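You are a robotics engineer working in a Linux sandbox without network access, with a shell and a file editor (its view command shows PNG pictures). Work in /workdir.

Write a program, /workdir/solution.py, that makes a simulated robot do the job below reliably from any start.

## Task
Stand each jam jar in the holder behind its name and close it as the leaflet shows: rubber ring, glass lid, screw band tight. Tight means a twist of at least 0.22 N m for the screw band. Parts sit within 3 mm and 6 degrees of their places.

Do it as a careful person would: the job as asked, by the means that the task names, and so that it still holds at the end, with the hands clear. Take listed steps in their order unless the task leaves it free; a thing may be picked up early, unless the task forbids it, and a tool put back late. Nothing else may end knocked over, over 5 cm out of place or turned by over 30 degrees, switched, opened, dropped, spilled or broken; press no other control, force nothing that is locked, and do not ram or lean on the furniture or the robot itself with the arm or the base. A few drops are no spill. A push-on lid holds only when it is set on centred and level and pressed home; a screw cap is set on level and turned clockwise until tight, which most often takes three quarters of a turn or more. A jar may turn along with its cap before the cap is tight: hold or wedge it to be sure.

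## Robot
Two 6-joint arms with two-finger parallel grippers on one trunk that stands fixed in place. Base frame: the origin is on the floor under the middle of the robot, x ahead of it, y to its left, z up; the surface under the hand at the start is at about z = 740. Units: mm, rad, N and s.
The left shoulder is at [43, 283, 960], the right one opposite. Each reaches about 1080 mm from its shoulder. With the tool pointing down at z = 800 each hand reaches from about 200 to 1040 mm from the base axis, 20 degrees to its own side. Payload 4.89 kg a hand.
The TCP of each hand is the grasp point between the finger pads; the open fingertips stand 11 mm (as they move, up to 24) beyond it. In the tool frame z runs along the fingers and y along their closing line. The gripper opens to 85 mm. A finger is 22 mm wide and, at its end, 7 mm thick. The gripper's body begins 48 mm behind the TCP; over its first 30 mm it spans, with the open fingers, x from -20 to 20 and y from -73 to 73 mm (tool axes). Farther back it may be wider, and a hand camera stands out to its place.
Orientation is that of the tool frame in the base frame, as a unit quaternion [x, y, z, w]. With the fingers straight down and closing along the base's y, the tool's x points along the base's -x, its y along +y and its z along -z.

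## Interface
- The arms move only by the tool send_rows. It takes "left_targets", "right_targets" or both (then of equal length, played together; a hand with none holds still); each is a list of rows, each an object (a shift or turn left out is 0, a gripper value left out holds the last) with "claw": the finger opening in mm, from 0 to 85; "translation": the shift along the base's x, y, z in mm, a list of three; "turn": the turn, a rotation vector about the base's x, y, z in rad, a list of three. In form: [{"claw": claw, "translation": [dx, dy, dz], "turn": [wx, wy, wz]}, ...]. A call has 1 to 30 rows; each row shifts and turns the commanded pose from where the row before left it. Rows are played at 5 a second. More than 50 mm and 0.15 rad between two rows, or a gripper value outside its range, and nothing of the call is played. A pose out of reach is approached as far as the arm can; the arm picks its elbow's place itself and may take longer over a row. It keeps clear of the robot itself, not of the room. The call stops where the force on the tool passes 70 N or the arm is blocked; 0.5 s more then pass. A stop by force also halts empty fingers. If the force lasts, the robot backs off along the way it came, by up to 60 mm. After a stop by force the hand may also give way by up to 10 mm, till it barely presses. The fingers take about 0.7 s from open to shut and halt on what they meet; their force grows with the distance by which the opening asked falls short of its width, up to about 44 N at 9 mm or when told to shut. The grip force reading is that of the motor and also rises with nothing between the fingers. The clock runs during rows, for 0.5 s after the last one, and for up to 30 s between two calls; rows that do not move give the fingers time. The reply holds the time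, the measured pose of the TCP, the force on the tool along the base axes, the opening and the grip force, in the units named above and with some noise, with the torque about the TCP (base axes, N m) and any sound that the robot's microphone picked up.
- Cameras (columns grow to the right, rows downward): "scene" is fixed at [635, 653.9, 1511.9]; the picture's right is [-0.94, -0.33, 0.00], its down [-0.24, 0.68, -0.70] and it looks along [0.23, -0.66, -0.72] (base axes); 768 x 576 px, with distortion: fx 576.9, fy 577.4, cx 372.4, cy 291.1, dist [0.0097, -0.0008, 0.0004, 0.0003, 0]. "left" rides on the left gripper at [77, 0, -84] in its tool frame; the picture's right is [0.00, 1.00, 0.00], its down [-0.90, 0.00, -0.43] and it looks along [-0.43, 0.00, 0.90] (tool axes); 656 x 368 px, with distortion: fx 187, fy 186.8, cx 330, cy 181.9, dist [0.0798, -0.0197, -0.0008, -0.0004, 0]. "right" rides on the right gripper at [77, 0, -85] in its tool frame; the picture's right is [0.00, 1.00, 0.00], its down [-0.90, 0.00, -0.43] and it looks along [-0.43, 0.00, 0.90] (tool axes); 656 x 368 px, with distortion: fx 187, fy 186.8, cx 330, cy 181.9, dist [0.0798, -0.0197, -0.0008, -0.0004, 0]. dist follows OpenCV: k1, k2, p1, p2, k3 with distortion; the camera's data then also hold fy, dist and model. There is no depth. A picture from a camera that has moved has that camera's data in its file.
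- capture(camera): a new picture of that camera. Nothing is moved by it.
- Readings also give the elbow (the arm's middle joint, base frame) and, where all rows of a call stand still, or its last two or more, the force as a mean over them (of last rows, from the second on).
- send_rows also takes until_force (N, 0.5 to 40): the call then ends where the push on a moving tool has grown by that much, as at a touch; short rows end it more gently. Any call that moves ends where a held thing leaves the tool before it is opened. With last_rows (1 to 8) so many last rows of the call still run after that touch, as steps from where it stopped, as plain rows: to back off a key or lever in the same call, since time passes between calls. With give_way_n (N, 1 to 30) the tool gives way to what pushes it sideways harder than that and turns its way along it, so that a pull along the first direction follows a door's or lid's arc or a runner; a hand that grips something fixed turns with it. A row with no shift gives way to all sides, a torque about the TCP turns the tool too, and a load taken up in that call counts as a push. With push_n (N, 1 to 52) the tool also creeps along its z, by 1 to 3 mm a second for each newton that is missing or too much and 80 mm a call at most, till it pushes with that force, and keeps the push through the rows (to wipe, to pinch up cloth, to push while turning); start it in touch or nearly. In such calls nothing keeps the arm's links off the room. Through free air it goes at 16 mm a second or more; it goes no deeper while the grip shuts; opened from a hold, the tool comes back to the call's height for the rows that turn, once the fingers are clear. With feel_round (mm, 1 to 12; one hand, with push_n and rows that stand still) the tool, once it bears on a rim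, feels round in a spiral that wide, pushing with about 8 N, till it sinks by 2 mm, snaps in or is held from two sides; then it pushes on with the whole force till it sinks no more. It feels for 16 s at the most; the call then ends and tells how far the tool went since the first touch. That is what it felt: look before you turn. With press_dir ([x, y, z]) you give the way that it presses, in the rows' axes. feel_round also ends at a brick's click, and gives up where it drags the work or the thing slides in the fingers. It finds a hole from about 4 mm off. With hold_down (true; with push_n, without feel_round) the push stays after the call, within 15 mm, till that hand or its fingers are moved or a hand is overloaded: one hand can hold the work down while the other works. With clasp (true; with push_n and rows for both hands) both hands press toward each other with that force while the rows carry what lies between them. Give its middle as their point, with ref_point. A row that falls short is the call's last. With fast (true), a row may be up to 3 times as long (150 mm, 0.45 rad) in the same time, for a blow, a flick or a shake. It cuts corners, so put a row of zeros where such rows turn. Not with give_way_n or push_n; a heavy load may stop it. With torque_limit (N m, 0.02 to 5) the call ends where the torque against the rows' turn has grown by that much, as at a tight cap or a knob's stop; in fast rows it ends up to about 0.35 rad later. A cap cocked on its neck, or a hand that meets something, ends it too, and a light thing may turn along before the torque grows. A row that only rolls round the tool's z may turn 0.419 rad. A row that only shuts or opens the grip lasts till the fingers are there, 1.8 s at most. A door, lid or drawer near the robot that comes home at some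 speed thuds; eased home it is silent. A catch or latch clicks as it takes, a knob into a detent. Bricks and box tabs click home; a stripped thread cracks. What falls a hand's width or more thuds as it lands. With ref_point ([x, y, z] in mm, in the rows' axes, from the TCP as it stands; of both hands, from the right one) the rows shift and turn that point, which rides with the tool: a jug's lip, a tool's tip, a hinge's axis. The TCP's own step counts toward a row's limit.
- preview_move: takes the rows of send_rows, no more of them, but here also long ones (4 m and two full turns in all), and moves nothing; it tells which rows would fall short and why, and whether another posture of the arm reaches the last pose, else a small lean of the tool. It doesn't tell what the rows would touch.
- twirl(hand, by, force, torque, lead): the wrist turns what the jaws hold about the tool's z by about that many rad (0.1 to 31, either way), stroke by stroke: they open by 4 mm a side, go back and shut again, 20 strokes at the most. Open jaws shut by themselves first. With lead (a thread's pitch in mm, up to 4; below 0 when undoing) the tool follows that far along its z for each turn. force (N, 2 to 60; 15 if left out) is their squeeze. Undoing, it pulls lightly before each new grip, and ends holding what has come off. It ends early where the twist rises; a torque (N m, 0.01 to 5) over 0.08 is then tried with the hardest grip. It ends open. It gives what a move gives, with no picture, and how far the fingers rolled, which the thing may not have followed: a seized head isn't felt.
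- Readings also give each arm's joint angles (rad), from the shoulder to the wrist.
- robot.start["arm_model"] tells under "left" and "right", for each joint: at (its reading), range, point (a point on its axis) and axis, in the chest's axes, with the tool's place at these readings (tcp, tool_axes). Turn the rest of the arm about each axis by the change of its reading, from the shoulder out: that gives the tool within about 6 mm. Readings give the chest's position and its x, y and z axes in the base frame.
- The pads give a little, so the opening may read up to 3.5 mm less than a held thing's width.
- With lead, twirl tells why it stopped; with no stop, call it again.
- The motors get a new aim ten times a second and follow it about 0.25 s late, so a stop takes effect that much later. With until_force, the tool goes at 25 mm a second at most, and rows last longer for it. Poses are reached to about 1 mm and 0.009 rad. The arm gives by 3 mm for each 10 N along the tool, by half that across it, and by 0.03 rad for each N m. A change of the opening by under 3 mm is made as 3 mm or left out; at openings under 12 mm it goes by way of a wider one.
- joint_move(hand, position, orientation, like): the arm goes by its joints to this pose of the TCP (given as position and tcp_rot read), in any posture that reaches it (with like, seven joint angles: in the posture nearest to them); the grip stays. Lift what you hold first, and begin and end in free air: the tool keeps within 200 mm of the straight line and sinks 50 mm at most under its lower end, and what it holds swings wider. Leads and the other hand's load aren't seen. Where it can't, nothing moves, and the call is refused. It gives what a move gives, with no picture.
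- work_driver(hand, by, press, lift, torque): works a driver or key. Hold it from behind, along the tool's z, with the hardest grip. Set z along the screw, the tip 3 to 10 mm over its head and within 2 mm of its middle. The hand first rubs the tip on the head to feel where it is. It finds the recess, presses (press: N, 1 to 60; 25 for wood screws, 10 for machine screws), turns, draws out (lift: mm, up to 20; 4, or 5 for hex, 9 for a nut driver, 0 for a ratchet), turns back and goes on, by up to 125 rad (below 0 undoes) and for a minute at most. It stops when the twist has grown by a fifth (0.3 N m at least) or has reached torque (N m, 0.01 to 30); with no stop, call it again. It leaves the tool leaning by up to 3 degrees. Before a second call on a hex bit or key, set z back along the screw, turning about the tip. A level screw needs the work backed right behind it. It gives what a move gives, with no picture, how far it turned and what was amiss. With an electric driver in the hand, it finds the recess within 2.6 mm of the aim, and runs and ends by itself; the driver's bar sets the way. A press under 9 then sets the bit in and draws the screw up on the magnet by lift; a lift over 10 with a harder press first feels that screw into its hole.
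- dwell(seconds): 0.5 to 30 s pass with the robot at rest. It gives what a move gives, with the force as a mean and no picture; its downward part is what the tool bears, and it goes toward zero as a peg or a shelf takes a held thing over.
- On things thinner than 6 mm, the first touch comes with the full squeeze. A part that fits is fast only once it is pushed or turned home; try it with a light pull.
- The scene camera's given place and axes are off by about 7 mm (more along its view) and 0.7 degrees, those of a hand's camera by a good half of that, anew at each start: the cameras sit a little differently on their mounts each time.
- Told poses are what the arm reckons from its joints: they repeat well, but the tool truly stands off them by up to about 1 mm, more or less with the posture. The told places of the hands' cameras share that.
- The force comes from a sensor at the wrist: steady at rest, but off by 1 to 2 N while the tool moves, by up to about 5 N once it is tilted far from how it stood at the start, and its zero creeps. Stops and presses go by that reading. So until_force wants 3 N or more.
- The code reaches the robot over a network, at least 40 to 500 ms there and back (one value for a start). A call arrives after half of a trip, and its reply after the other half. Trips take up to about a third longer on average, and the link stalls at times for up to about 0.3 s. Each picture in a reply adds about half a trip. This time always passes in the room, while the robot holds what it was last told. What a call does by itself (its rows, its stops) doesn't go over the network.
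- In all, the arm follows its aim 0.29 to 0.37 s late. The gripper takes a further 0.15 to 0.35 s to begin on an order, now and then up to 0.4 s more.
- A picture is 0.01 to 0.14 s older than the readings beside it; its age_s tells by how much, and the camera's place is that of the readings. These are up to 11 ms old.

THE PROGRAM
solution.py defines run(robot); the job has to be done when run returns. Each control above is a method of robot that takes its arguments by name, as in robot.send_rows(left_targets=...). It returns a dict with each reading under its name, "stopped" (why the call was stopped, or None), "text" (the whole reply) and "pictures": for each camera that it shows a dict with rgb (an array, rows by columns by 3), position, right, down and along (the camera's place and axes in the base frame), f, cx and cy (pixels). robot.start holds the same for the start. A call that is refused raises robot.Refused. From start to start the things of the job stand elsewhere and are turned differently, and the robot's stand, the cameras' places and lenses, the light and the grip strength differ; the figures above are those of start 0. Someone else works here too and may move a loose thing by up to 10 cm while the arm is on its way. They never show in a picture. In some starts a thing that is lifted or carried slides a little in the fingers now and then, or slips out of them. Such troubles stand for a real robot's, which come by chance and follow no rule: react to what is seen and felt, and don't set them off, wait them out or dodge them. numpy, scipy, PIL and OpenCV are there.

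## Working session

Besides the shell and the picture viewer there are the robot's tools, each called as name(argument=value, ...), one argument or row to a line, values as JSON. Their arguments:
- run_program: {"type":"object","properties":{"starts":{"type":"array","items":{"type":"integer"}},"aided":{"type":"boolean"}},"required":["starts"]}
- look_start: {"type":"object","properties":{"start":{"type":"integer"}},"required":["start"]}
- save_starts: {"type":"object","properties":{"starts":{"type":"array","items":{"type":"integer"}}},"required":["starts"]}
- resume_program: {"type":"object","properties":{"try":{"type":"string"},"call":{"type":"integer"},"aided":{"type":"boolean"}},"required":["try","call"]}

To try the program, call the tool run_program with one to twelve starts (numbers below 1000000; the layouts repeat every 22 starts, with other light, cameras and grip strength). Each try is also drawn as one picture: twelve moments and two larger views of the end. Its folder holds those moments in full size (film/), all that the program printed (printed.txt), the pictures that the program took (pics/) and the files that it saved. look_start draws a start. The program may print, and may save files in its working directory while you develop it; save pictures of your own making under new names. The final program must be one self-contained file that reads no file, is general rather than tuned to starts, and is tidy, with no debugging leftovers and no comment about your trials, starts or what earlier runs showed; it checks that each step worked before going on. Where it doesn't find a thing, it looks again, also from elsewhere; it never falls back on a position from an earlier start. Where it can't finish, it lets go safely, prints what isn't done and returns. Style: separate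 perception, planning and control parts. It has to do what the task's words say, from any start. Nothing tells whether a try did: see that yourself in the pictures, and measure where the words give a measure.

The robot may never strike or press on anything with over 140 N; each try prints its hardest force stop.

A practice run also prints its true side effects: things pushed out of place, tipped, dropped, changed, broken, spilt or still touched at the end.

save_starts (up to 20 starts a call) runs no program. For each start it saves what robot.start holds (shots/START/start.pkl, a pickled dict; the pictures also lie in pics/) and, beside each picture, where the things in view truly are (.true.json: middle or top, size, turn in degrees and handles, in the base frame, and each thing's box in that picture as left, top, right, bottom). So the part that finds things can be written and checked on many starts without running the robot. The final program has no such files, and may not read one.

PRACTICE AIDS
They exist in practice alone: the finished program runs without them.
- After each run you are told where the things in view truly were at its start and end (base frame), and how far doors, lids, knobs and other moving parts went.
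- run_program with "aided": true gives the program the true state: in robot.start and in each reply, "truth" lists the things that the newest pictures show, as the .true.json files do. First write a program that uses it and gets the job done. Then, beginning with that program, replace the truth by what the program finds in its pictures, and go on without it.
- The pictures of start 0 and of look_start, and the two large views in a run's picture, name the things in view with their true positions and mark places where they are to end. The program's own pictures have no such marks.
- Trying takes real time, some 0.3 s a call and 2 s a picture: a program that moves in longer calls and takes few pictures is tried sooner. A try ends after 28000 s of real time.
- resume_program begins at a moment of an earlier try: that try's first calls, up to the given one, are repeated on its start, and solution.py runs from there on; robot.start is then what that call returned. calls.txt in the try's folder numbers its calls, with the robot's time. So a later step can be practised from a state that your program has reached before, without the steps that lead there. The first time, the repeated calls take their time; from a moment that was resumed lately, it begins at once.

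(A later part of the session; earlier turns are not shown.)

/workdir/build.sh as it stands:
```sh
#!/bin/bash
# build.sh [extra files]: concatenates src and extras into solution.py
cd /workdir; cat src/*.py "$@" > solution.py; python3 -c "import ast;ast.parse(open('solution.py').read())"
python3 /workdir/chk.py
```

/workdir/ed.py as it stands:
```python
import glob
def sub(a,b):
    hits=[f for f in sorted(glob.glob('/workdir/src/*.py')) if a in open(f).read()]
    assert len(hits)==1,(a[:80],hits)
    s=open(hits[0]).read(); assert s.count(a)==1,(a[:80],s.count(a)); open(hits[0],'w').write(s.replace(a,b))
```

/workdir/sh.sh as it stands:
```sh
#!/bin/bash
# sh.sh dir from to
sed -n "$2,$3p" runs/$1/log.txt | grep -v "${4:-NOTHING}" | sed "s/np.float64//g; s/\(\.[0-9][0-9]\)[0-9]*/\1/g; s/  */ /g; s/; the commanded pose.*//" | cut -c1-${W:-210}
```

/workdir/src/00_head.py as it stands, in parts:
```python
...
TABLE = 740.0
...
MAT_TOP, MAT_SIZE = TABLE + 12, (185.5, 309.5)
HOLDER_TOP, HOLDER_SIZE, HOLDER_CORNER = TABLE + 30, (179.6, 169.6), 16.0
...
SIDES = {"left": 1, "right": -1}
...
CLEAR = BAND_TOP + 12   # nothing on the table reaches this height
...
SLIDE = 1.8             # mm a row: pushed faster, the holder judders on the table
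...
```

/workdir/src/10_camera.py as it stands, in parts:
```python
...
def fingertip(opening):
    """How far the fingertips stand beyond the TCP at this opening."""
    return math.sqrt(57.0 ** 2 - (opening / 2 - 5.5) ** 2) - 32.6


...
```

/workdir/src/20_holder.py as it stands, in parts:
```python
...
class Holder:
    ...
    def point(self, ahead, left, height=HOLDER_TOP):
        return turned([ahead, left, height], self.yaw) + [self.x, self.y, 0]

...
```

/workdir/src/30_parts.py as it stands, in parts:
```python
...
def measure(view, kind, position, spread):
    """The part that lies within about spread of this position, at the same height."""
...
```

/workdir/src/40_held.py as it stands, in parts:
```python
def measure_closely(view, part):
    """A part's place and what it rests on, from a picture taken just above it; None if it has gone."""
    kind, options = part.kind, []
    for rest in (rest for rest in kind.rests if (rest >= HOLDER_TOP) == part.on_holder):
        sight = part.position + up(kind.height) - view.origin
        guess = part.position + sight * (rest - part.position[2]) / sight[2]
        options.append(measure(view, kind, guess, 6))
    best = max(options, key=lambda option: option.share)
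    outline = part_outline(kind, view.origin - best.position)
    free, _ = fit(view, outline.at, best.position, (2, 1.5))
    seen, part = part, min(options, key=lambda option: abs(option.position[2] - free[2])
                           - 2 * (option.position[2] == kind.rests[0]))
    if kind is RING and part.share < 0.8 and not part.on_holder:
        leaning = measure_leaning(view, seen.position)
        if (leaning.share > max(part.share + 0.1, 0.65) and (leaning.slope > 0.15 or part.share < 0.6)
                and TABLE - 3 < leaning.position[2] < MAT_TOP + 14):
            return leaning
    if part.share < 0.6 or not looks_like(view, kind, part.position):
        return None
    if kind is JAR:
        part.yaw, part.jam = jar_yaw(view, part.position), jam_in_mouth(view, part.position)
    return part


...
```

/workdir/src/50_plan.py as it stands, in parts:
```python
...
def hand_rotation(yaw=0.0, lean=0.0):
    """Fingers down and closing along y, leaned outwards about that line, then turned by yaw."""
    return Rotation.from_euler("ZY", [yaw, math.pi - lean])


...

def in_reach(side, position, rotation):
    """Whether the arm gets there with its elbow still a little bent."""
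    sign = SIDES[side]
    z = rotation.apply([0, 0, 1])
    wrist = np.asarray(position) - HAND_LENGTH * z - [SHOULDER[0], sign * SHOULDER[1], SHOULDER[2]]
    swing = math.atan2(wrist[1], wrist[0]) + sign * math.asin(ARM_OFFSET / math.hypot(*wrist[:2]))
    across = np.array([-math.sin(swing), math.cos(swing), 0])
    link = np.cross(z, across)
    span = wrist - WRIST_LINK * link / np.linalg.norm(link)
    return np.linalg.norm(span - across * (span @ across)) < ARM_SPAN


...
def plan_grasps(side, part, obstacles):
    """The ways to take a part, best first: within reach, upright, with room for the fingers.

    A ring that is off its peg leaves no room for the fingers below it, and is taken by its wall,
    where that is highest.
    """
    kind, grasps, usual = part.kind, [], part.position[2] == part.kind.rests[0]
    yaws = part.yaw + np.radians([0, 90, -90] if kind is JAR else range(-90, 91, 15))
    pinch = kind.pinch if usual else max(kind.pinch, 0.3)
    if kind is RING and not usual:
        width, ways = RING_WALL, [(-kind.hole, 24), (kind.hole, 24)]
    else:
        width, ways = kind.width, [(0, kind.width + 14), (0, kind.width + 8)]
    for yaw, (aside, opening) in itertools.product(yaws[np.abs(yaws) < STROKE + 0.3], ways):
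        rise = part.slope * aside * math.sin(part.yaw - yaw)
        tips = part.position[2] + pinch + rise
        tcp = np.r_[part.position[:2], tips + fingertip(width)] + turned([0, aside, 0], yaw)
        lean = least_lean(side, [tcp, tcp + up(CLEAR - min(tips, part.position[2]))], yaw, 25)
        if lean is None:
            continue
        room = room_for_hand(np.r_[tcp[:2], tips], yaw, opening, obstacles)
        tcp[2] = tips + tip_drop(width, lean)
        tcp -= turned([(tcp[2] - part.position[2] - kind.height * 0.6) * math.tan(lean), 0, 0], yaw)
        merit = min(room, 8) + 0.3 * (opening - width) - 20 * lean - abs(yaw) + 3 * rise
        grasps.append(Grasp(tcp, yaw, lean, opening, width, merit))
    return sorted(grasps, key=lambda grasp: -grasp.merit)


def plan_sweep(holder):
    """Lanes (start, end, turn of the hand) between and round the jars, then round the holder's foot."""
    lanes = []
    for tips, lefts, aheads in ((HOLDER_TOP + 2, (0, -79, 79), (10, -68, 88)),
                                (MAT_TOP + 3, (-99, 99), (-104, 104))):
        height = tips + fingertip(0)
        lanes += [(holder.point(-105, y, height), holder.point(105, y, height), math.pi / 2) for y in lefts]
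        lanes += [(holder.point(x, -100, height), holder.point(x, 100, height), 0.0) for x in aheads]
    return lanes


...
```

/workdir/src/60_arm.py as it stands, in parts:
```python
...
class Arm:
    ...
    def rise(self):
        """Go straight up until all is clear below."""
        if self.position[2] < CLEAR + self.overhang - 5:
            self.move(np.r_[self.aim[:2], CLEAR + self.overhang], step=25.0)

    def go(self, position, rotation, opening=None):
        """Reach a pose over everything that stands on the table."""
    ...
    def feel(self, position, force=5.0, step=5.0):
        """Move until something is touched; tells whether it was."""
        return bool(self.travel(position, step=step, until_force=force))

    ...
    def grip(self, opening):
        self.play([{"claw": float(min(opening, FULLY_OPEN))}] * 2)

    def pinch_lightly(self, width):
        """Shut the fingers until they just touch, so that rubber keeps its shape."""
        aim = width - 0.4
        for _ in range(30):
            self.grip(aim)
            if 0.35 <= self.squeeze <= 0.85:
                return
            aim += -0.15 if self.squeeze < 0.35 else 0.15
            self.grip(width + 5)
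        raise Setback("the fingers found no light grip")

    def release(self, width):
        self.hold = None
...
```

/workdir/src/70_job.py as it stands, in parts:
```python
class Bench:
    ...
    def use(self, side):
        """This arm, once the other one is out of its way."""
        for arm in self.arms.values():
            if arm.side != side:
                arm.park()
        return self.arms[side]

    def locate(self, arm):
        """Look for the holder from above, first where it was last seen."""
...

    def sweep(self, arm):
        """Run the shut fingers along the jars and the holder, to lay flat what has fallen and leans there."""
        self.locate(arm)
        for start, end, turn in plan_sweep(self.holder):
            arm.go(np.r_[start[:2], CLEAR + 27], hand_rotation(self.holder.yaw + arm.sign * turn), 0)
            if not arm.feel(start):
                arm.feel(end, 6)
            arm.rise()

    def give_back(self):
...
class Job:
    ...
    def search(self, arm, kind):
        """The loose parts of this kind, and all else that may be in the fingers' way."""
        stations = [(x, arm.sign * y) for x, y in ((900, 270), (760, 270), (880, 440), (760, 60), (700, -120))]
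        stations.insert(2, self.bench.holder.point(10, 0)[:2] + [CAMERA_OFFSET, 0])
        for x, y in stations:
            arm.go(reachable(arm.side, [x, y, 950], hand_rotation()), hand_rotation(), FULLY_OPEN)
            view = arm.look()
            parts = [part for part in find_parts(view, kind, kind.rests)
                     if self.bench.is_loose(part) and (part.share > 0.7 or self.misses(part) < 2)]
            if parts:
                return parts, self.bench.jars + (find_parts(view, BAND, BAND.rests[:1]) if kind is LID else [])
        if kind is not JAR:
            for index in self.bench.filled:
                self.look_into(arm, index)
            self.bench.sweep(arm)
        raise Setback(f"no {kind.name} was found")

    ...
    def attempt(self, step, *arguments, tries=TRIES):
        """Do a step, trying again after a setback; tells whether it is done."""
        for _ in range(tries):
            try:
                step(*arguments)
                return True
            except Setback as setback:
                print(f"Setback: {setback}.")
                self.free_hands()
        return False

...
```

```bash
cd /workdir; for d in runs/033_start*; do echo $d; grep -n "measure_closely rubber\|!!" $d/log.txt | grep -v " 760\.  *\] sh .* slope 0" | sed "s/\(\.[0-9]\)[0-9]*/\1/g; s/  */ /g; s/= measure_closely rubber ring//; s/Setback: //" | cut -c1-130; done | head -150
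```

```text
runs/033_start0
214:!! a rubber ring slipped out of the fingers.
255:!! a rubber ring slipped out of the fingers.
287:!! a rubber ring slipped out of the fingers.
328:!! the pocket for gooseberry now holds jar.
334:  [803.5 49.2 740. ] sh 0.8 yaw 0 slope 0 | true-est [-0.5 -0.2 0. ] tilt 0 yaw -82.0 rubbe
366:  [778.4 116.8 740. ] sh 0.8 yaw 0 slope 0 | true-est [-0.4 0.1 0. ] tilt 0 yaw -81.0 rubbe
473:!! no rubber ring was found.
480:  [728.8 186.9 741.9 ] sh 0.9 yaw -178 slope 2 | true-est [ -68.8 -152.9 70.1 ] tilt 0 yaw -72.0 rubbe
486:!! the fingers did not close on a rubber ring.
495:  [730.6 186.7 739.9] sh 0.8 yaw -155 slope 1 | true-est [-1.6 0.2 0.0] tilt 180 yaw 40.0 rubbe
505:!! the left hand did not arrive (stopped in row 4 (left hand): the held thing left the tool; the commanded pose is now the mea
524:  [732.3 186.5 740. ] sh 0.9 yaw 0 slope 0 | true-est [-0.3 -0.5 0. ] tilt 180 yaw 38.0 rubbe
633:!! no rubber ring was found.
639:  [813.8 90.8 740. ] sh 0.8 yaw 0 slope 0 | true-est [0.1 0.1 0. ] tilt 0 yaw -43.0 rubbe
runs/033_start1
206:!! a rubber ring slipped out of the fingers.
257:!! the pocket for gooseberry now holds jar.
284:!! a rubber ring slipped out of the fingers.
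314:!! a rubber ring slipped out of the fingers.
326:  [821.5 -5.6 740. ] sh 0.8 yaw 0 slope 0 | true-est [-104.5 -38.3 47. ] tilt 61 yaw -86.0 rubbe
369:  [824.0 39.6 740. ] sh 0.9 yaw 0 slope 0 | true-est [-43.0 78.3 0. ] tilt 0 yaw -85.0 rubbe
411:  [782.0 117.7 740. ] sh 0.8 yaw 0 slope 0 | true-est [-1.0 0.2 0. ] tilt 0 yaw -85.0 rubbe
526:!! no rubber ring was found.
540:!! a rubber ring cannot be taken where it was seen.
552:  [714.4 2.8 770. ] sh 0.6 yaw 0 slope 0 | true-est [-0.4 0.1 0. ] tilt 0 yaw -87.0 rubbe
runs/033_start13
168:!! a jar slipped out of the fingers.
236:!! a rubber ring slipped out of the fingers.
266:!! a rubber ring slipped out of the fingers.
317:!! the pocket for gooseberry now holds jar.
356:!! the pocket for gooseberry now holds jar.
362:  [804.0 41.8 740. ] sh 0.9 yaw 0 slope 0 | true-est [-45.0 -8.8 46. ] tilt 53 yaw -88.0 rubbe
382:!! the fingers did not get down to the jar's rim.
403:  [804.5 41.6 740. ] sh 0.9 yaw 0 slope 0 | true-est [-0.5 0.4 0. ] tilt 180 yaw -73.0 rubbe
511:!! no rubber ring was found.
517:  [778.7 90.2 740. ] sh 0.7 yaw 0 slope 0 | true-est [0.2 0.7 0. ] tilt 0 yaw -77.0 rubbe
631:!! no rubber ring was found.
640:  [693.0 0.1 770. ] sh 0.6 yaw 0 slope 0 | true-est [-0.0 -0.1 0. ] tilt 0 yaw 19.0 rubbe
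runs/033_start14
259:!! the fingers found no light grip.
292:!! a rubber ring slipped out of the fingers.
321:!! a rubber ring slipped out of the fingers.
377:!! the pocket for gooseberry now holds jar.
384:  [932.2 379.0 752. ] sh 1.0 yaw 0 slope 0 | true-est [ 0.7 -1.0 0. ] tilt 0 yaw -52.0 rubbe
393:!! the left hand did not arrive (stopped in row 5 (left hand): the held thing left the tool; the commanded pose is now the mea
404:  [939.5 371.1 752. ] sh 0.9 yaw 0 slope 0 | true-est [ 0.4 -1.1 0. ] tilt 0 yaw -54.0 rubbe
521:!! no rubber ring was found.
527:  [838.4 12.5 740. ] sh 0.8 yaw 0 slope 0 | true-est [-0.4 -1.5 2. ] tilt 174 yaw -41.0 rubbe
533:!! the fingers did not close on a rubber ring.
541:  [839.5 14. 740. ] sh 0.8 yaw 0 slope 0 | true-est [-0.5 -2. 0. ] tilt 180 yaw -42.0 rubbe
552:!! the left hand did not arrive (stopped in row 6 (left hand): the held thing left the tool; the commanded pose is now the mea
572:  [813.2 128.6 750.7] sh 0.9 yaw -36 slope 27 | true-est [-0.2 -0.6 -0.7] tilt 29 yaw -163.0 rubbe
578:!! the fingers did not close on a rubber ring.
592:  [813.8 127.4 751.3] sh 0.8 yaw 43 slope 21 | true-est [ 0.1 -1.4 -2.3] tilt 28 yaw -163.0 rubbe
597:!! the fingers met something beside a rubber ring.
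611:  [712.8 -0.3 770. ] sh 0.6 yaw 0 slope 0 | true-est [ 0.1 -0.6 0. ] tilt 0 yaw -90.0 rubbe
runs/033_start17
238:!! a rubber ring slipped out of the fingers.
281:!! a rubber ring slipped out of the fingers.
321:!! a rubber ring slipped out of the fingers.
369:!! a rubber ring slipped out of the fingers.
384:  [832.0 64.4 746.9 ] sh 0.7 yaw 64 slope 22 | true-est [-1.0 -0.4 1.1 ] tilt 157 yaw -57.0 rubbe
389:!! the fingers met something beside a rubber ring.
403:  [831.3 64.6 749.1] sh 0.9 yaw 40 slope 19 | true-est [-0.3 -0.6 -1.1] tilt 157 yaw -57.0 rubbe
411:!! the fingers met something beside a rubber ring.
419:  [831.7 70.6 750.4] sh 0.9 yaw 31 slope 11 | true-est [-0.7 -0.6 -1.4] tilt 154 yaw -54.0 rubbe
424:!! the fingers met something beside a rubber ring.
472:!! the left hand did not arrive (it fell short).
485:  [787.1 -29.9 770. ] sh 0.7 yaw 0 slope 0 | true-est [-0.1 -0.0 2. ] tilt 175 yaw 113.0 rubbe
531:  [832.9 70.6 747.5] sh 0.8 yaw 34 slope 19 | true-est [-1.9 -0.6 1.4] tilt 154 yaw -54.0 rubbe
536:!! the fingers met something beside a rubber ring.
610:!! the left hand did not arrive (it fell short).
617:  [835.2 -23.9 740. ] sh 0.9 yaw 0 slope 0 | true-est [-0.2 -1.0 0. ] tilt 180 yaw -103.0 rubbe
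722:!! the left hand did not arrive (it fell short).
737:  [831.5 71.0 750.5] sh 0.9 yaw 45 slope 20 | true-est [-0.5 -0.0 -1.5] tilt 154 yaw -54.0 rubbe
743:!! the fingers did not close on a rubber ring.
758:  [818.7 69.9 750.0] sh 0.9 yaw 49 slope 18 | true-est [-0.7 -0.9 -2.0] tilt 156 yaw -48.0 rubbe
763:!! the fingers met something beside a rubber ring.
777:  [818.5 69.2 749.4] sh 0.7 yaw 39 slope 14 | true-est [-0.5 -0.2 -1.4] tilt 156 yaw -48.0 rubbe
785:!! a leaning rubber ring has to be laid flat first.
805:  [675.2 142.6 740. ] sh 0.9 yaw 0 slope 0 | true-est [-0.2 -0.6 0. ] tilt 180 yaw -165.0 rubbe
runs/033_start2
243:!! a rubber ring slipped out of the fingers.
281:!! a rubber ring slipped out of the fingers.
335:!! a rubber ring slipped out of the fingers.
393:!! the pocket for gooseberry now holds jar.
399:  [825.3 70.2 740. ] sh 0.9 yaw 0 slope 0 | true-est [-0.3 -0.2 0. ] tilt 180 yaw -86.0 rubbe
516:!! no rubber ring was found.
522:  [808.8 43.7 740. ] sh 0.7 yaw 0 slope 0 | true-est [-1.8 0.2 2. ] tilt 174 yaw 76.0 rubbe
552:  [832.1 67.2 740. ] sh 0.9 yaw 0 slope 0 | true-est [-0.1 -0.2 0. ] tilt 0 yaw 148.0 rubbe
596:  [704.1 35.6 770. ] sh 0.6 yaw 0 slope 0 | true-est [-1.1 0.3 0. ] tilt 180 yaw -94.0 rubbe
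runs/033_start5
234:!! a rubber ring slipped out of the fingers.
311:!! the pocket for gooseberry now holds jar.
366:!! the pocket for gooseberry now holds jar.
373:  [805.4 179.6 761.3] sh 0.7 yaw 44 slope 8 | true-est [-0.4 0.3 -1.3] tilt 0 yaw -107.0 rubbe
379:!! a leaning rubber ring has to be laid flat first.
415:!! a rubber ring slipped out of the fingers.
435:  [674.6 171.5 740. ] sh 0.9 yaw 0 slope 0 | true-est [0.3 0.4 0. ] tilt 0 yaw -75.0 rubbe
546:!! no rubber ring was found.
630:!! no rubber ring was found.
636:  [793.0 122.3 740. ] sh 0.8 yaw 0 slope 0 | true-est [-0.0 0.7 0. ] tilt 0 yaw 132.0 rubbe
760:!! no rubber ring was found.
843:!! no rubber ring was found.
855:  [821.1 -75.1 740. ] sh 0.8 yaw 0 slope 0 | true-est [-38.1 -7.8 17. ] tilt 65 yaw -169.0 rubbe
runs/033_start8
221:!! a rubber ring slipped out of the fingers.
279:!! the pocket for gooseberry now holds jar.
319:!! a rubber ring slipped out of the fingers.
369:!! a rubber ring slipped out of the fingers.
388:  [788.8 178.4 740. ] sh 0.7 yaw 0 slope 0 | true-est [ 0.1 -0.4 0. ] tilt 0 yaw -99.0 rubbe
502:!! no rubber ring was found.
508:  [816.7 25.4 740. ] sh 0.9 yaw 0 slope 0 | true-est [0.2 0.5 0. ] tilt 0 yaw -22.0 rubbe
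519:!! the left hand did not arrive (stopped in row 5 (left hand): the held thing left the tool; the commanded pose is now the mea
532:  [805.5 118.4 740.6 ] sh 0.9 yaw -132 slope 4 | true-est [ 0.5 -0.4 -0.6 ] tilt 180 yaw -97.0 rubbe
541:!! the left hand did not arrive (stopped in row 3 (left hand): the held thing left the tool; the commanded pose is now the mea
552:  [806.5 118.4 740. ] sh 0.9 yaw -130 slope 5 | true-est [-0.5 -0.4 -0. ] tilt 180 yaw -95.0 rubbe
559:!! the fingers did not close on a rubber ring.
573:  [707.2 28.7 770. ] sh 0.6 yaw 0 slope 0 | true-est [0.7 0.2 0. ] tilt 180 yaw -113.0 rubbe
618:  [806.5 117.7 740. ] sh 0.8 yaw 0 slope 0 | true-est [-0.5 0.2 0. ] tilt 180 yaw -97.0 rubbe
727:!! no rubber ring was found.
733:  [809.7 54.5 740. ] sh 0.7 yaw 0 slope 0 | true-est [-0.7 0.4 0. ] tilt 0 yaw -24.0 rubbe
```

```bash
cd /workdir; W=220 ./sh.sh 033_start0 478 530 "pic "; echo; W=220 ./sh.sh 033_start8 506 562 "pic "
```

```text
#380 t816.3 l move<_move<go [735.6, 192.9, 817.4] [0.1, -0.1, -0.2] F [-0.2, 0.0, 0.7] Mz 0.02 w 85.1 0.0 
 = measure_closely rubber ring [728.89 186.95 741.9 ] sh 0.99 yaw -178 slope 2 | true-est [ -68.89 -152.95 70.1 ] tilt 0 yaw -72.0 rubbe
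#382 t821.2 l move<_move<fetch [712.9, 185.8, 802.2] [-88.4, -0.0, 0.2] F [-0.3, 0.0, -0.1] Mz 0.0 w 24.4 0.1 
#383 t823.7 l feel<fetch<add [712.5, 185.4, 778.8] [-88.3, -0.0, 0.2] F [0.1, -0.3, 0.5] Mz 0.02 w 24.4 0.1 
#384 t825.1 l move<_move<settle [712.3, 186.2, 778.7] [-88.3, -0.1, 0.1] F [0.2, -0.1, 0.7] Mz 0.01 w 24.4 0.0 
#385 t827.2 l feel<fetch<add [712.0, 186.3, 766.9] [-88.3, -0.0, 0.2] F [0.1, -0.3, 0.6] Mz 0.02 w 24.4 0.1 
#386 t829.2 l grip<fetch<add [712.2, 186.3, 767.5] [-88.3, -0.0, 0.2] F [-0.5, -0.5, 1.6] Mz 0.02 w 0.0 34.2 
!! Setback: the fingers did not close on a rubber ring.
#387 t831.0 l grip<free_hands<_run [712.3, 186.4, 766.3] [-88.3, -0.0, 0.2] F [0.1, 0.0, 0.3] Mz 0.02 w 10.8 0.0 
#388 t833.4 l move<_move<rise [711.9, 186.5, 864.7] [-88.3, -0.0, 0.2] F [0.2, -0.7, -0.5] Mz 0.0 w 10.8 0.0 
#389 t837.2 l move<_move<go [900.6, 270.3, 949.7] [-0.1, 0.3, -0.3] F [-0.3, 0.2, 0.1] Mz 0.01 w 85.1 0.0 
 = find_parts rubber ring [736. 193. 760.]0.57
#391 t840.9 l move<_move<go [736.6, 193.5, 850.9] [46.1, -0.1, -0.3] F [-0.4, -0.2, 0.8] Mz 0.01 w 85.1 0.0 
#392 t842.7 l move<_move<go [736.8, 193.3, 816.7] [46.1, -0.1, -0.3] F [0.3, -1.0, 0.8] Mz 0.02 w 85.1 0.1 
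 = measure_closely rubber ring [730.65 186.77 739.91] sh 0.84 yaw -155 slope 1 | true-est [-1.65 0.23 0.09] tilt 180 yaw 40.0 rubbe
#394 t848.5 l move<_move<fetch [714.4, 183.4, 802.5] [-80.2, -0.2, -0.0] F [0.5, -0.2, 0.3] Mz 0.01 w 23.5 0.0 
#395 t851.1 l feel<fetch<add [714.8, 183.5, 777.8] [-80.1, -0.2, -0.0] F [-0.2, 0.1, 0.5] Mz 0.02 w 23.5 0.1 
#396 t852.5 l move<_move<settle [714.8, 183.5, 776.7] [-80.1, -0.2, -0.0] F [0.1, -0.4, 0.1] Mz 0.03 w 23.5 0.0 
#397 t853.9 l move<_move<settle [713.6, 183.9, 777.5] [-80.1, 0.3, 0.4] F [-0.1, -0.4, 0.1] Mz 0.02 w 23.5 0.0 
#398 t855.3 l move<_move<settle [713.6, 184.0, 777.5] [-80.1, 0.3, 0.4] F [-0.2, -0.3, 0.1] Mz 0.03 w 23.5 0.0 
#399 t856.8 l move<_move<settle [714.5, 184.2, 777.5] [-80.1, 0.2, -0.1] F [-0.1, -0.1, 0.1] Mz 0.03 w 23.5 0.0 
#400 t858.9 l feel<fetch<add [714.5, 184.3, 765.1] [-80.1, 0.2, -0.1] F [-0.4, 0.0, 0.1] Mz 0.01 w 23.5 0.0 
#401 t860.9 l grip<fetch<add [714.7, 184.3, 765.9] [-80.2, -0.1, -0.1] F [-0.2, 0.3, 2.0] Mz 0.02 w 7.9 43.8 
#402 t862.3 l move<_move<fetch [714.5, 184.3, 789.0] [-80.2, -0.1, -0.1] F [0.2, 0.1, -0.2] Mz 0.0 w 0.0 35.5 stopped in row 4 (left hand): the held thing left the tool
!! Setback: the left hand did not arrive (stopped in row 4 (left hand): the held thing left the tool
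#403 t864.5 l move<_move<rise [714.5, 184.3, 864.5] [-80.2, -0.1, -0.2] F [0.0, 0.1, -0.4] Mz 0.0 w 0.0 35.2 
#404 t865.9 l move<_move<hover [714.4, 184.3, 864.3] [-80.2, -0.1, -0.2] F [0.1, 0.0, -0.5] Mz 0.0 w 0.0 35.7 
#405 t869.0 l move<_move<settle [714.6, 183.9, 780.0] [-80.2, -0.1, -0.2] F [-0.2, -0.2, 0.9] Mz 0.03 w 0.0 35.6 
#406 t870.4 l move<_move<settle [714.7, 184.3, 780.8] [-80.0, -0.0, 0.3] F [-0.1, -0.6, 0.6] Mz 0.02 w 0.0 35.5 
#407 t872.4 l grip<release<put_back [714.7, 184.4, 780.7] [-79.6, -0.0, 0.3] F [0.0, -0.3, 0.4] Mz 0.02 w 18.0 0.1 
#408 t874.6 l move<_move<rise [714.7, 184.3, 864.3] [-79.6, -0.0, 0.3] F [-0.7, -0.5, -0.7] Mz 0.0 w 18.0 0.0 
#409 t878.1 l move<_move<go [899.6, 270.7, 949.4] [-0.1, 0.3, -0.0] F [-0.2, -0.3, -0.5] Mz 0.01 w 85.1 0.0 
 = find_parts rubber ring [737. 192. 760.]0.68
#411 t881.3 l move<_move<go [759.3, 270.0, 950.2] [-0.1, 0.1, -0.1] F [0.5, -0.1, -0.4] Mz 0.01 w 85.1 0.0 
 = find_parts rubber ring [658. 36. 760.]0.51 [730. 193. 760.]0.49
#413 t885.1 l move<_move<go [779.0, -4.5, 949.8] [-0.2, 0.1, -0.0] F [-0.1, 0.8, 0.1] Mz 0.01 w 84.7 0.0 
 = find_parts rubber ring [732. 186. 740.]0.93
#415 t888.9 l move<_move<go [731.6, 186.1, 850.9] [-45.5, 0.1, -0.0] F [0.1, -0.3, 0.0] Mz 0.01 w 84.7 0.0 
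#416 t890.9 l move<_move<go [731.8, 185.6, 797.3] [-45.5, 0.1, -0.0] F [0.3, 0.3, 0.6] Mz 0.03 w 84.7 0.1 
 = measure_closely rubber ring [732.35 186.5 740. ] sh 0.96 yaw 0 slope 0 | true-est [-0.35 -0.5 0. ] tilt 180 yaw 38.0 rubbe
#418 t893.7 l move<_move<fetch [728.0, 170.7, 782.0] [-15.1, -0.2, 0.0] F [-0.1, 0.3, 0.5] Mz 0.01 w 23.5 0.0 
#419 t895.1 l move<_move<settle [728.0, 170.7, 776.7] [-15.1, -0.2, 0.0] F [0.0, 0.3, 0.7] Mz 0.02 w 23.5 0.1 
#420 t897.1 l feel<fetch<add [728.0, 170.5, 764.6] [-15.1, -0.2, 0.0] F [-0.3, 0.1, 0.4] Mz 0.02 w 23.5 0.1 
#421 t899.0 l grip<fetch<add [728.0, 170.5, 764.7] [-15.1, -0.2, 0.0] F [-0.4, 0.3, 0.1] Mz 0.02 w 7.9 44.2 
#422 t900.8 l move<_move<fetch [727.8, 170.5, 788.6] [-15.1, -0.2, 0.0] F [-0.2, 0.4, -0.4] Mz 0.0 w 7.9 43.8 

#415 t857.8 l move<_move<go [817.0, 24.9, 850.9] [0.3, 0.1, 0.0] F [0.4, -0.7, -0.4] Mz 0.01 w 85.0 0.1 
 = measure_closely rubber ring [816.75 25.42 740. ] sh 0.93 yaw 0 slope 0 | true-est [0.25 0.58 0. ] tilt 0 yaw -22.0 rubbe
#417 t860.3 l move<_move<fetch [817.1, 9.0, 835.2] [-0.2, 0.0, 0.0] F [0.5, -1.1, -0.2] Mz 0.0 w 24.2 0.1 
#418 t864.0 l feel<fetch<add [817.2, 8.8, 776.6] [-0.2, 0.0, 0.0] F [0.3, -0.5, 0.5] Mz 0.0 w 24.2 0.1 
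#419 t865.6 l move<_move<settle [817.2, 8.8, 776.7] [-0.2, 0.0, 0.0] F [0.8, -0.4, 0.4] Mz -0.01 w 24.2 0.1 
#420 t867.6 l feel<fetch<add [817.0, 8.8, 765.1] [-0.2, 0.0, 0.0] F [1.2, -0.6, -0.1] Mz 0.0 w 24.2 0.0 
#421 t869.3 l grip<fetch<add [817.1, 8.8, 765.2] [0.3, 0.0, 0.0] F [1.2, -0.1, -0.1] Mz 0.01 w 8.2 20.6 
#422 t871.0 l move<_move<fetch [816.9, 8.8, 788.7] [0.3, 0.0, 0.0] F [1.3, -0.7, -0.9] Mz -0.02 w 8.2 21.0 
 = measure_hold rubber ring off [ -0.22 16.96 -25.17] d [0.13 0.34 0.03] lean 0.0 dl 0.0 | true-est [ 0.42 0.24 -0.53] tilt 0 yaw -21.0 rubbe
#424 t873.7 l move<_move<rise [817.0, 8.9, 864.5] [0.3, 0.0, 0.0] F [1.0, -0.7, -0.8] Mz -0.01 w 8.2 21.0 
#425 t875.4 l move<_move<go [750.3, 60.7, 864.3] [-8.9, -0.1, -0.1] F [1.3, -1.1, -0.9] Mz 0.0 w 0.0 16.5 stopped in row 5 (left hand): the held thing left the tool
!! Setback: the left hand did not arrive (stopped in row 5 (left hand): the held thing left the tool
#426 t877.3 l move<_move<hover [816.7, 8.1, 864.3] [-0.2, 0.0, 0.0] F [0.6, -0.2, -1.4] Mz 0.01 w 0.0 17.6 
#427 t880.3 l move<_move<settle [816.5, 8.4, 779.6] [-0.2, 0.0, 0.0] F [-0.1, -0.6, -0.3] Mz -0.01 w 0.0 17.3 
#428 t881.6 l move<_move<settle [816.5, 8.4, 779.8] [0.3, 0.0, 0.0] F [0.2, -0.7, -0.8] Mz -0.01 w 0.0 17.6 
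#429 t883.0 l move<_move<settle [816.6, 8.4, 779.8] [-0.2, 0.0, 0.0] F [0.5, 0.0, -0.3] Mz -0.01 w 0.0 17.4 
#430 t884.4 l move<_move<settle [816.6, 8.4, 779.8] [-0.2, 0.0, 0.0] F [0.4, -0.4, -0.5] Mz -0.01 w 0.0 16.7 
#431 t886.1 l grip<release<put_back [816.6, 8.4, 779.8] [0.3, 0.0, 0.0] F [0.4, -0.5, 0.0] Mz -0.01 w 17.9 0.1 
#432 t888.2 l move<_move<rise [817.0, 8.1, 864.1] [0.3, 0.0, 0.0] F [0.9, -0.9, -0.7] Mz -0.01 w 17.9 0.0 
#433 t891.0 l move<_move<go [900.7, 270.4, 950.4] [-0.1, -0.1, -0.1] F [0.6, -1.5, -1.5] Mz -0.01 w 85.0 0.0 
 = find_parts rubber ring [808. 129. 760.]0.52
#435 t894.4 l move<_move<go [808.5, 129.3, 850.8] [-0.2, -0.1, -0.1] F [0.6, -0.2, 0.1] Mz -0.01 w 85.0 0.0 
 = measure_closely rubber ring [805.5 118.49 740.6 ] sh 0.92 yaw -132 slope 4 | true-est [ 0.5 -0.49 -0.6 ] tilt 180 yaw -97.0 rubbe
#437 t899.3 l move<_move<fetch [789.1, 121.4, 835.3] [-102.1, -0.1, 0.1] F [1.3, -0.5, 0.5] Mz 0.02 w 23.8 0.0 
#438 t903.0 l feel<fetch<add [789.2, 121.3, 777.5] [-102.0, -0.1, 0.1] F [1.0, -1.0, 0.0] Mz -0.01 w 23.8 0.0 
#439 t904.4 l move<_move<settle [789.3, 121.3, 777.6] [-102.0, -0.1, 0.1] F [0.8, -0.9, -0.4] Mz -0.01 w 23.8 0.0 
#440 t905.7 l move<_move<settle [788.6, 121.9, 778.8] [-102.0, -0.1, 0.1] F [1.1, -1.3, 0.4] Mz -0.01 w 23.8 0.2 
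#441 t907.0 l move<_move<settle [788.6, 121.8, 778.8] [-102.0, -0.1, 0.1] F [0.7, -1.1, 0.6] Mz -0.01 w 23.8 0.1 
#442 t909.0 l feel<fetch<add [789.4, 121.6, 765.3] [-102.0, -0.1, 0.1] F [0.2, -0.6, -0.2] Mz -0.01 w 23.8 0.0 
#443 t910.7 l grip<fetch<add [789.4, 121.6, 765.4] [-102.0, 0.1, -0.3] F [0.7, -1.1, -0.1] Mz 0.02 w 8.2 21.1 
#444 t912.0 l move<_move<fetch [789.1, 121.8, 782.8] [-102.0, 0.2, -0.1] F [0.4, -0.8, -1.0] Mz 0.01 w 0.0 16.7 stopped in row 3 (left hand): the held thing left the tool
!! Setback: the left hand did not arrive (stopped in row 3 (left hand): the held thing left the tool
#445 t914.1 l move<_move<rise [788.9, 121.9, 864.0] [-102.0, 0.2, -0.1] F [1.3, -0.9, -1.0] Mz 0.0 w 0.0 16.9 
#446 t915.5 l move<_move<hover [789.6, 121.3, 863.9] [-102.0, 0.2, -0.1] F [0.8, -0.4, -1.3] Mz -0.01 w 0.0 16.8 
#447 t918.4 l move<_move<settle [789.4, 121.4, 779.5] [-102.0, -0.1, 0.2] F [1.0, -0.8, 0.0] Mz 0.01 w 0.0 17.7 
#448 t920.2 l grip<release<put_back [789.4, 121.4, 779.6] [-102.0, -0.1, 0.2] F [1.1, -0.9, -0.4] Mz 0.01 w 17.9 0.1 
#449 t922.3 l move<_move<rise [789.6, 121.5, 864.1] [-102.0, -0.1, 0.2] F [0.2, -1.0, -1.4] Mz 0.01 w 17.9 0.1 
#450 t926.2 l move<_move<go [900.2, 270.0, 949.9] [-0.1, -0.2, -0.1] F [0.1, -1.1, -0.3] Mz -0.01 w 85.0 0.2 
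 = find_parts rubber ring [808. 129. 760.]0.52
#452 t929.9 l move<_move<go [808.8, 128.9, 850.9] [45.6, -0.3, 0.1] F [1.3, -1.2, -0.5] Mz 0.0 w 85.0 0.0 
 = measure_closely rubber ring [806.58 118.43 740. ] sh 0.90 yaw -130 slope 5 | true-est [-0.58 -0.43 -0. ] tilt 180 yaw -95.0 rubbe
#454 t936.5 l move<_move<fetch [791.8, 124.5, 836.1] [-115.0, 0.1, -0.2] F [1.6, -0.5, -0.1] Mz 0.0 w 23.8 0.0 
#455 t940.2 l feel<fetch<add [791.8, 124.4, 778.0] [-115.0, 0.1, -0.2] F [1.2, -1.2, -0.4] Mz 0.01 w 23.8 0.2 
#456 t941.6 l move<_move<settle [791.8, 124.5, 778.1] [-115.0, 0.1, -0.2] F [1.3, -1.1, 0.0] Mz 0.01 w 23.8 0.1 
#457 t942.9 l move<_move<settle [790.9, 125.3, 778.9] [-114.9, -0.1, 0.2] F [1.5, -1.2, -0.7] Mz 0.01 w 23.8 0.0 
#458 t944.8 l feel<fetch<add [791.0, 125.3, 765.4] [-114.9, -0.1, 0.2] F [1.3, -0.5, -0.6] Mz 0.0 w 23.8 0.1 
#459 t947.4 l grip<fetch<add [791.1, 125.0, 767.4] [-115.0, -0.1, 0.2] F [0.9, -0.2, 0.1] Mz -0.01 w 0.0 17.6 stopped in row 2 (left hand): the held thing left the tool
!! Setback: the fingers did not close on a rubber ring.
#460 t949.1 l grip<free_hands<_run [791.1, 125.0, 767.3] [-114.9, -0.1, 0.2] F [1.0, -0.8, -0.6] Mz 0.01 w 10.9 0.1 
#461 t951.3 l move<_move<rise [791.0, 125.1, 866.1] [-115.0, -0.1, 0.2] F [0.6, -0.6, -1.5] Mz 0.01 w 10.9 0.0 
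#462 t955.6 l move<_move<go [899.2, 268.9, 951.4] [-0.1, -0.1, 0.2] F [0.8, -0.6, -1.3] Mz 0.0 w 85.0 0.0 
```

```bash
cd /workdir; cat > e2.py <<'EOF'
from ed import sub
sub('''        if (leaning.share > max(part.share + 0.1, 0.65) and (leaning.slope > 0.15 or part.share < 0.6)
                and TABLE - 3 < leaning.position[2] < MAT_TOP + 14):
            return leaning
''','''        if leaning.share > max(part.share + 0.1, 0.65) and TABLE - 3 < leaning.position[2] < MAT_TOP + 14:
            if leaning.slope > 0.15:
                return leaning
            rest = min(kind.rests, key=lambda rest: abs(rest - leaning.position[2]))
            part = measure(view, kind, np.r_[leaning.position[:2], rest], 2)
''')
sub('''    pinch = kind.pinch if usual else max(kind.pinch, 0.3)
''','''    pinch = kind.pinch if usual else max(kind.pinch, -0.4)
''')
sub('''    """Lanes (start, end, turn of the hand) between and round the jars, then round the holder's foot."""
    lanes = []
    for tips, lefts, aheads in ((HOLDER_TOP + 2, (0, -79, 79), (10, -68, 88)),
                                (MAT_TOP + 3, (-99, 99), (-104, 104))):
        height = tips + fingertip(0)
        lanes += [(holder.point(-105, y, height), holder.point(105, y, height), math.pi / 2) for y in lefts]
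        lanes += [(holder.point(x, -100, height), holder.point(x, 100, height), 0.0) for x in aheads]
    return lanes
''','''    """Lanes (side, start, end, yaw) between and round the jars, then round the holder's foot."""
    for tips, lefts, aheads in ((HOLDER_TOP + 2, (0, -79, 79), (10, -68, 88)),
                                (MAT_TOP + 3, (-99, 99), (-104, 104))):
        height = tips + fingertip(0)
        for y in lefts:
            side = nearer_side(holder.y + y)
            yaw = holder.yaw + SIDES[side] * math.pi / 2
            yield side, holder.point(-105, y, height), holder.point(105, y, height), yaw
        side = nearer_side(holder.y)
        for x, y in itertools.product(aheads, [100 * SIDES[side]]):
            yield side, holder.point(x, y, height), holder.point(x, -y, height), holder.yaw
''')
sub('''def in_reach(side, position, rotation):''','''def nearer_side(y):
    return "left" if y > 0 else "right"


def in_reach(side, position, rotation):''')
sub('''    def sweep(self, arm):
        """Run the shut fingers along the jars and the holder, to lay flat what has fallen and leans there."""
        self.locate(arm)
        for start, end, turn in plan_sweep(self.holder):
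            arm.go(np.r_[start[:2], CLEAR + 27], hand_rotation(self.holder.yaw + arm.sign * turn), 0)
            if not arm.feel(start):
                arm.feel(end, 6)
            arm.rise()
''','''    def sweep(self):
        """Run the shut fingers along the jars and the holder, to lay flat what leans there."""
        self.locate(self.use("left"))
        for side, start, end, yaw in plan_sweep(self.holder):
            arm = self.use(side)
            arm.go(np.r_[start[:2], CLEAR + 27], hand_rotation(yaw), 0)
            if not arm.feel(start):
                arm.feel(end, 6, SLIDE)
                arm.feel(arm.aim + (start - arm.aim) / 4)
            arm.rise()
''')
sub('self.bench.sweep(arm)','self.bench.sweep()')
sub('''            aim += -0.15 if self.squeeze < 0.35 else 0.15
            self.grip(width + 5)
''','''            aim += -0.15 if self.squeeze < 0.35 else 0.15
            self.grip(width + 5)
            if aim < width - 2.5:
                break
''')
EOF
python3 e2.py && ./build.sh devhook.py
```

```text
arity self.bench.tight.add(index) 1521
attr part.sum 270
```

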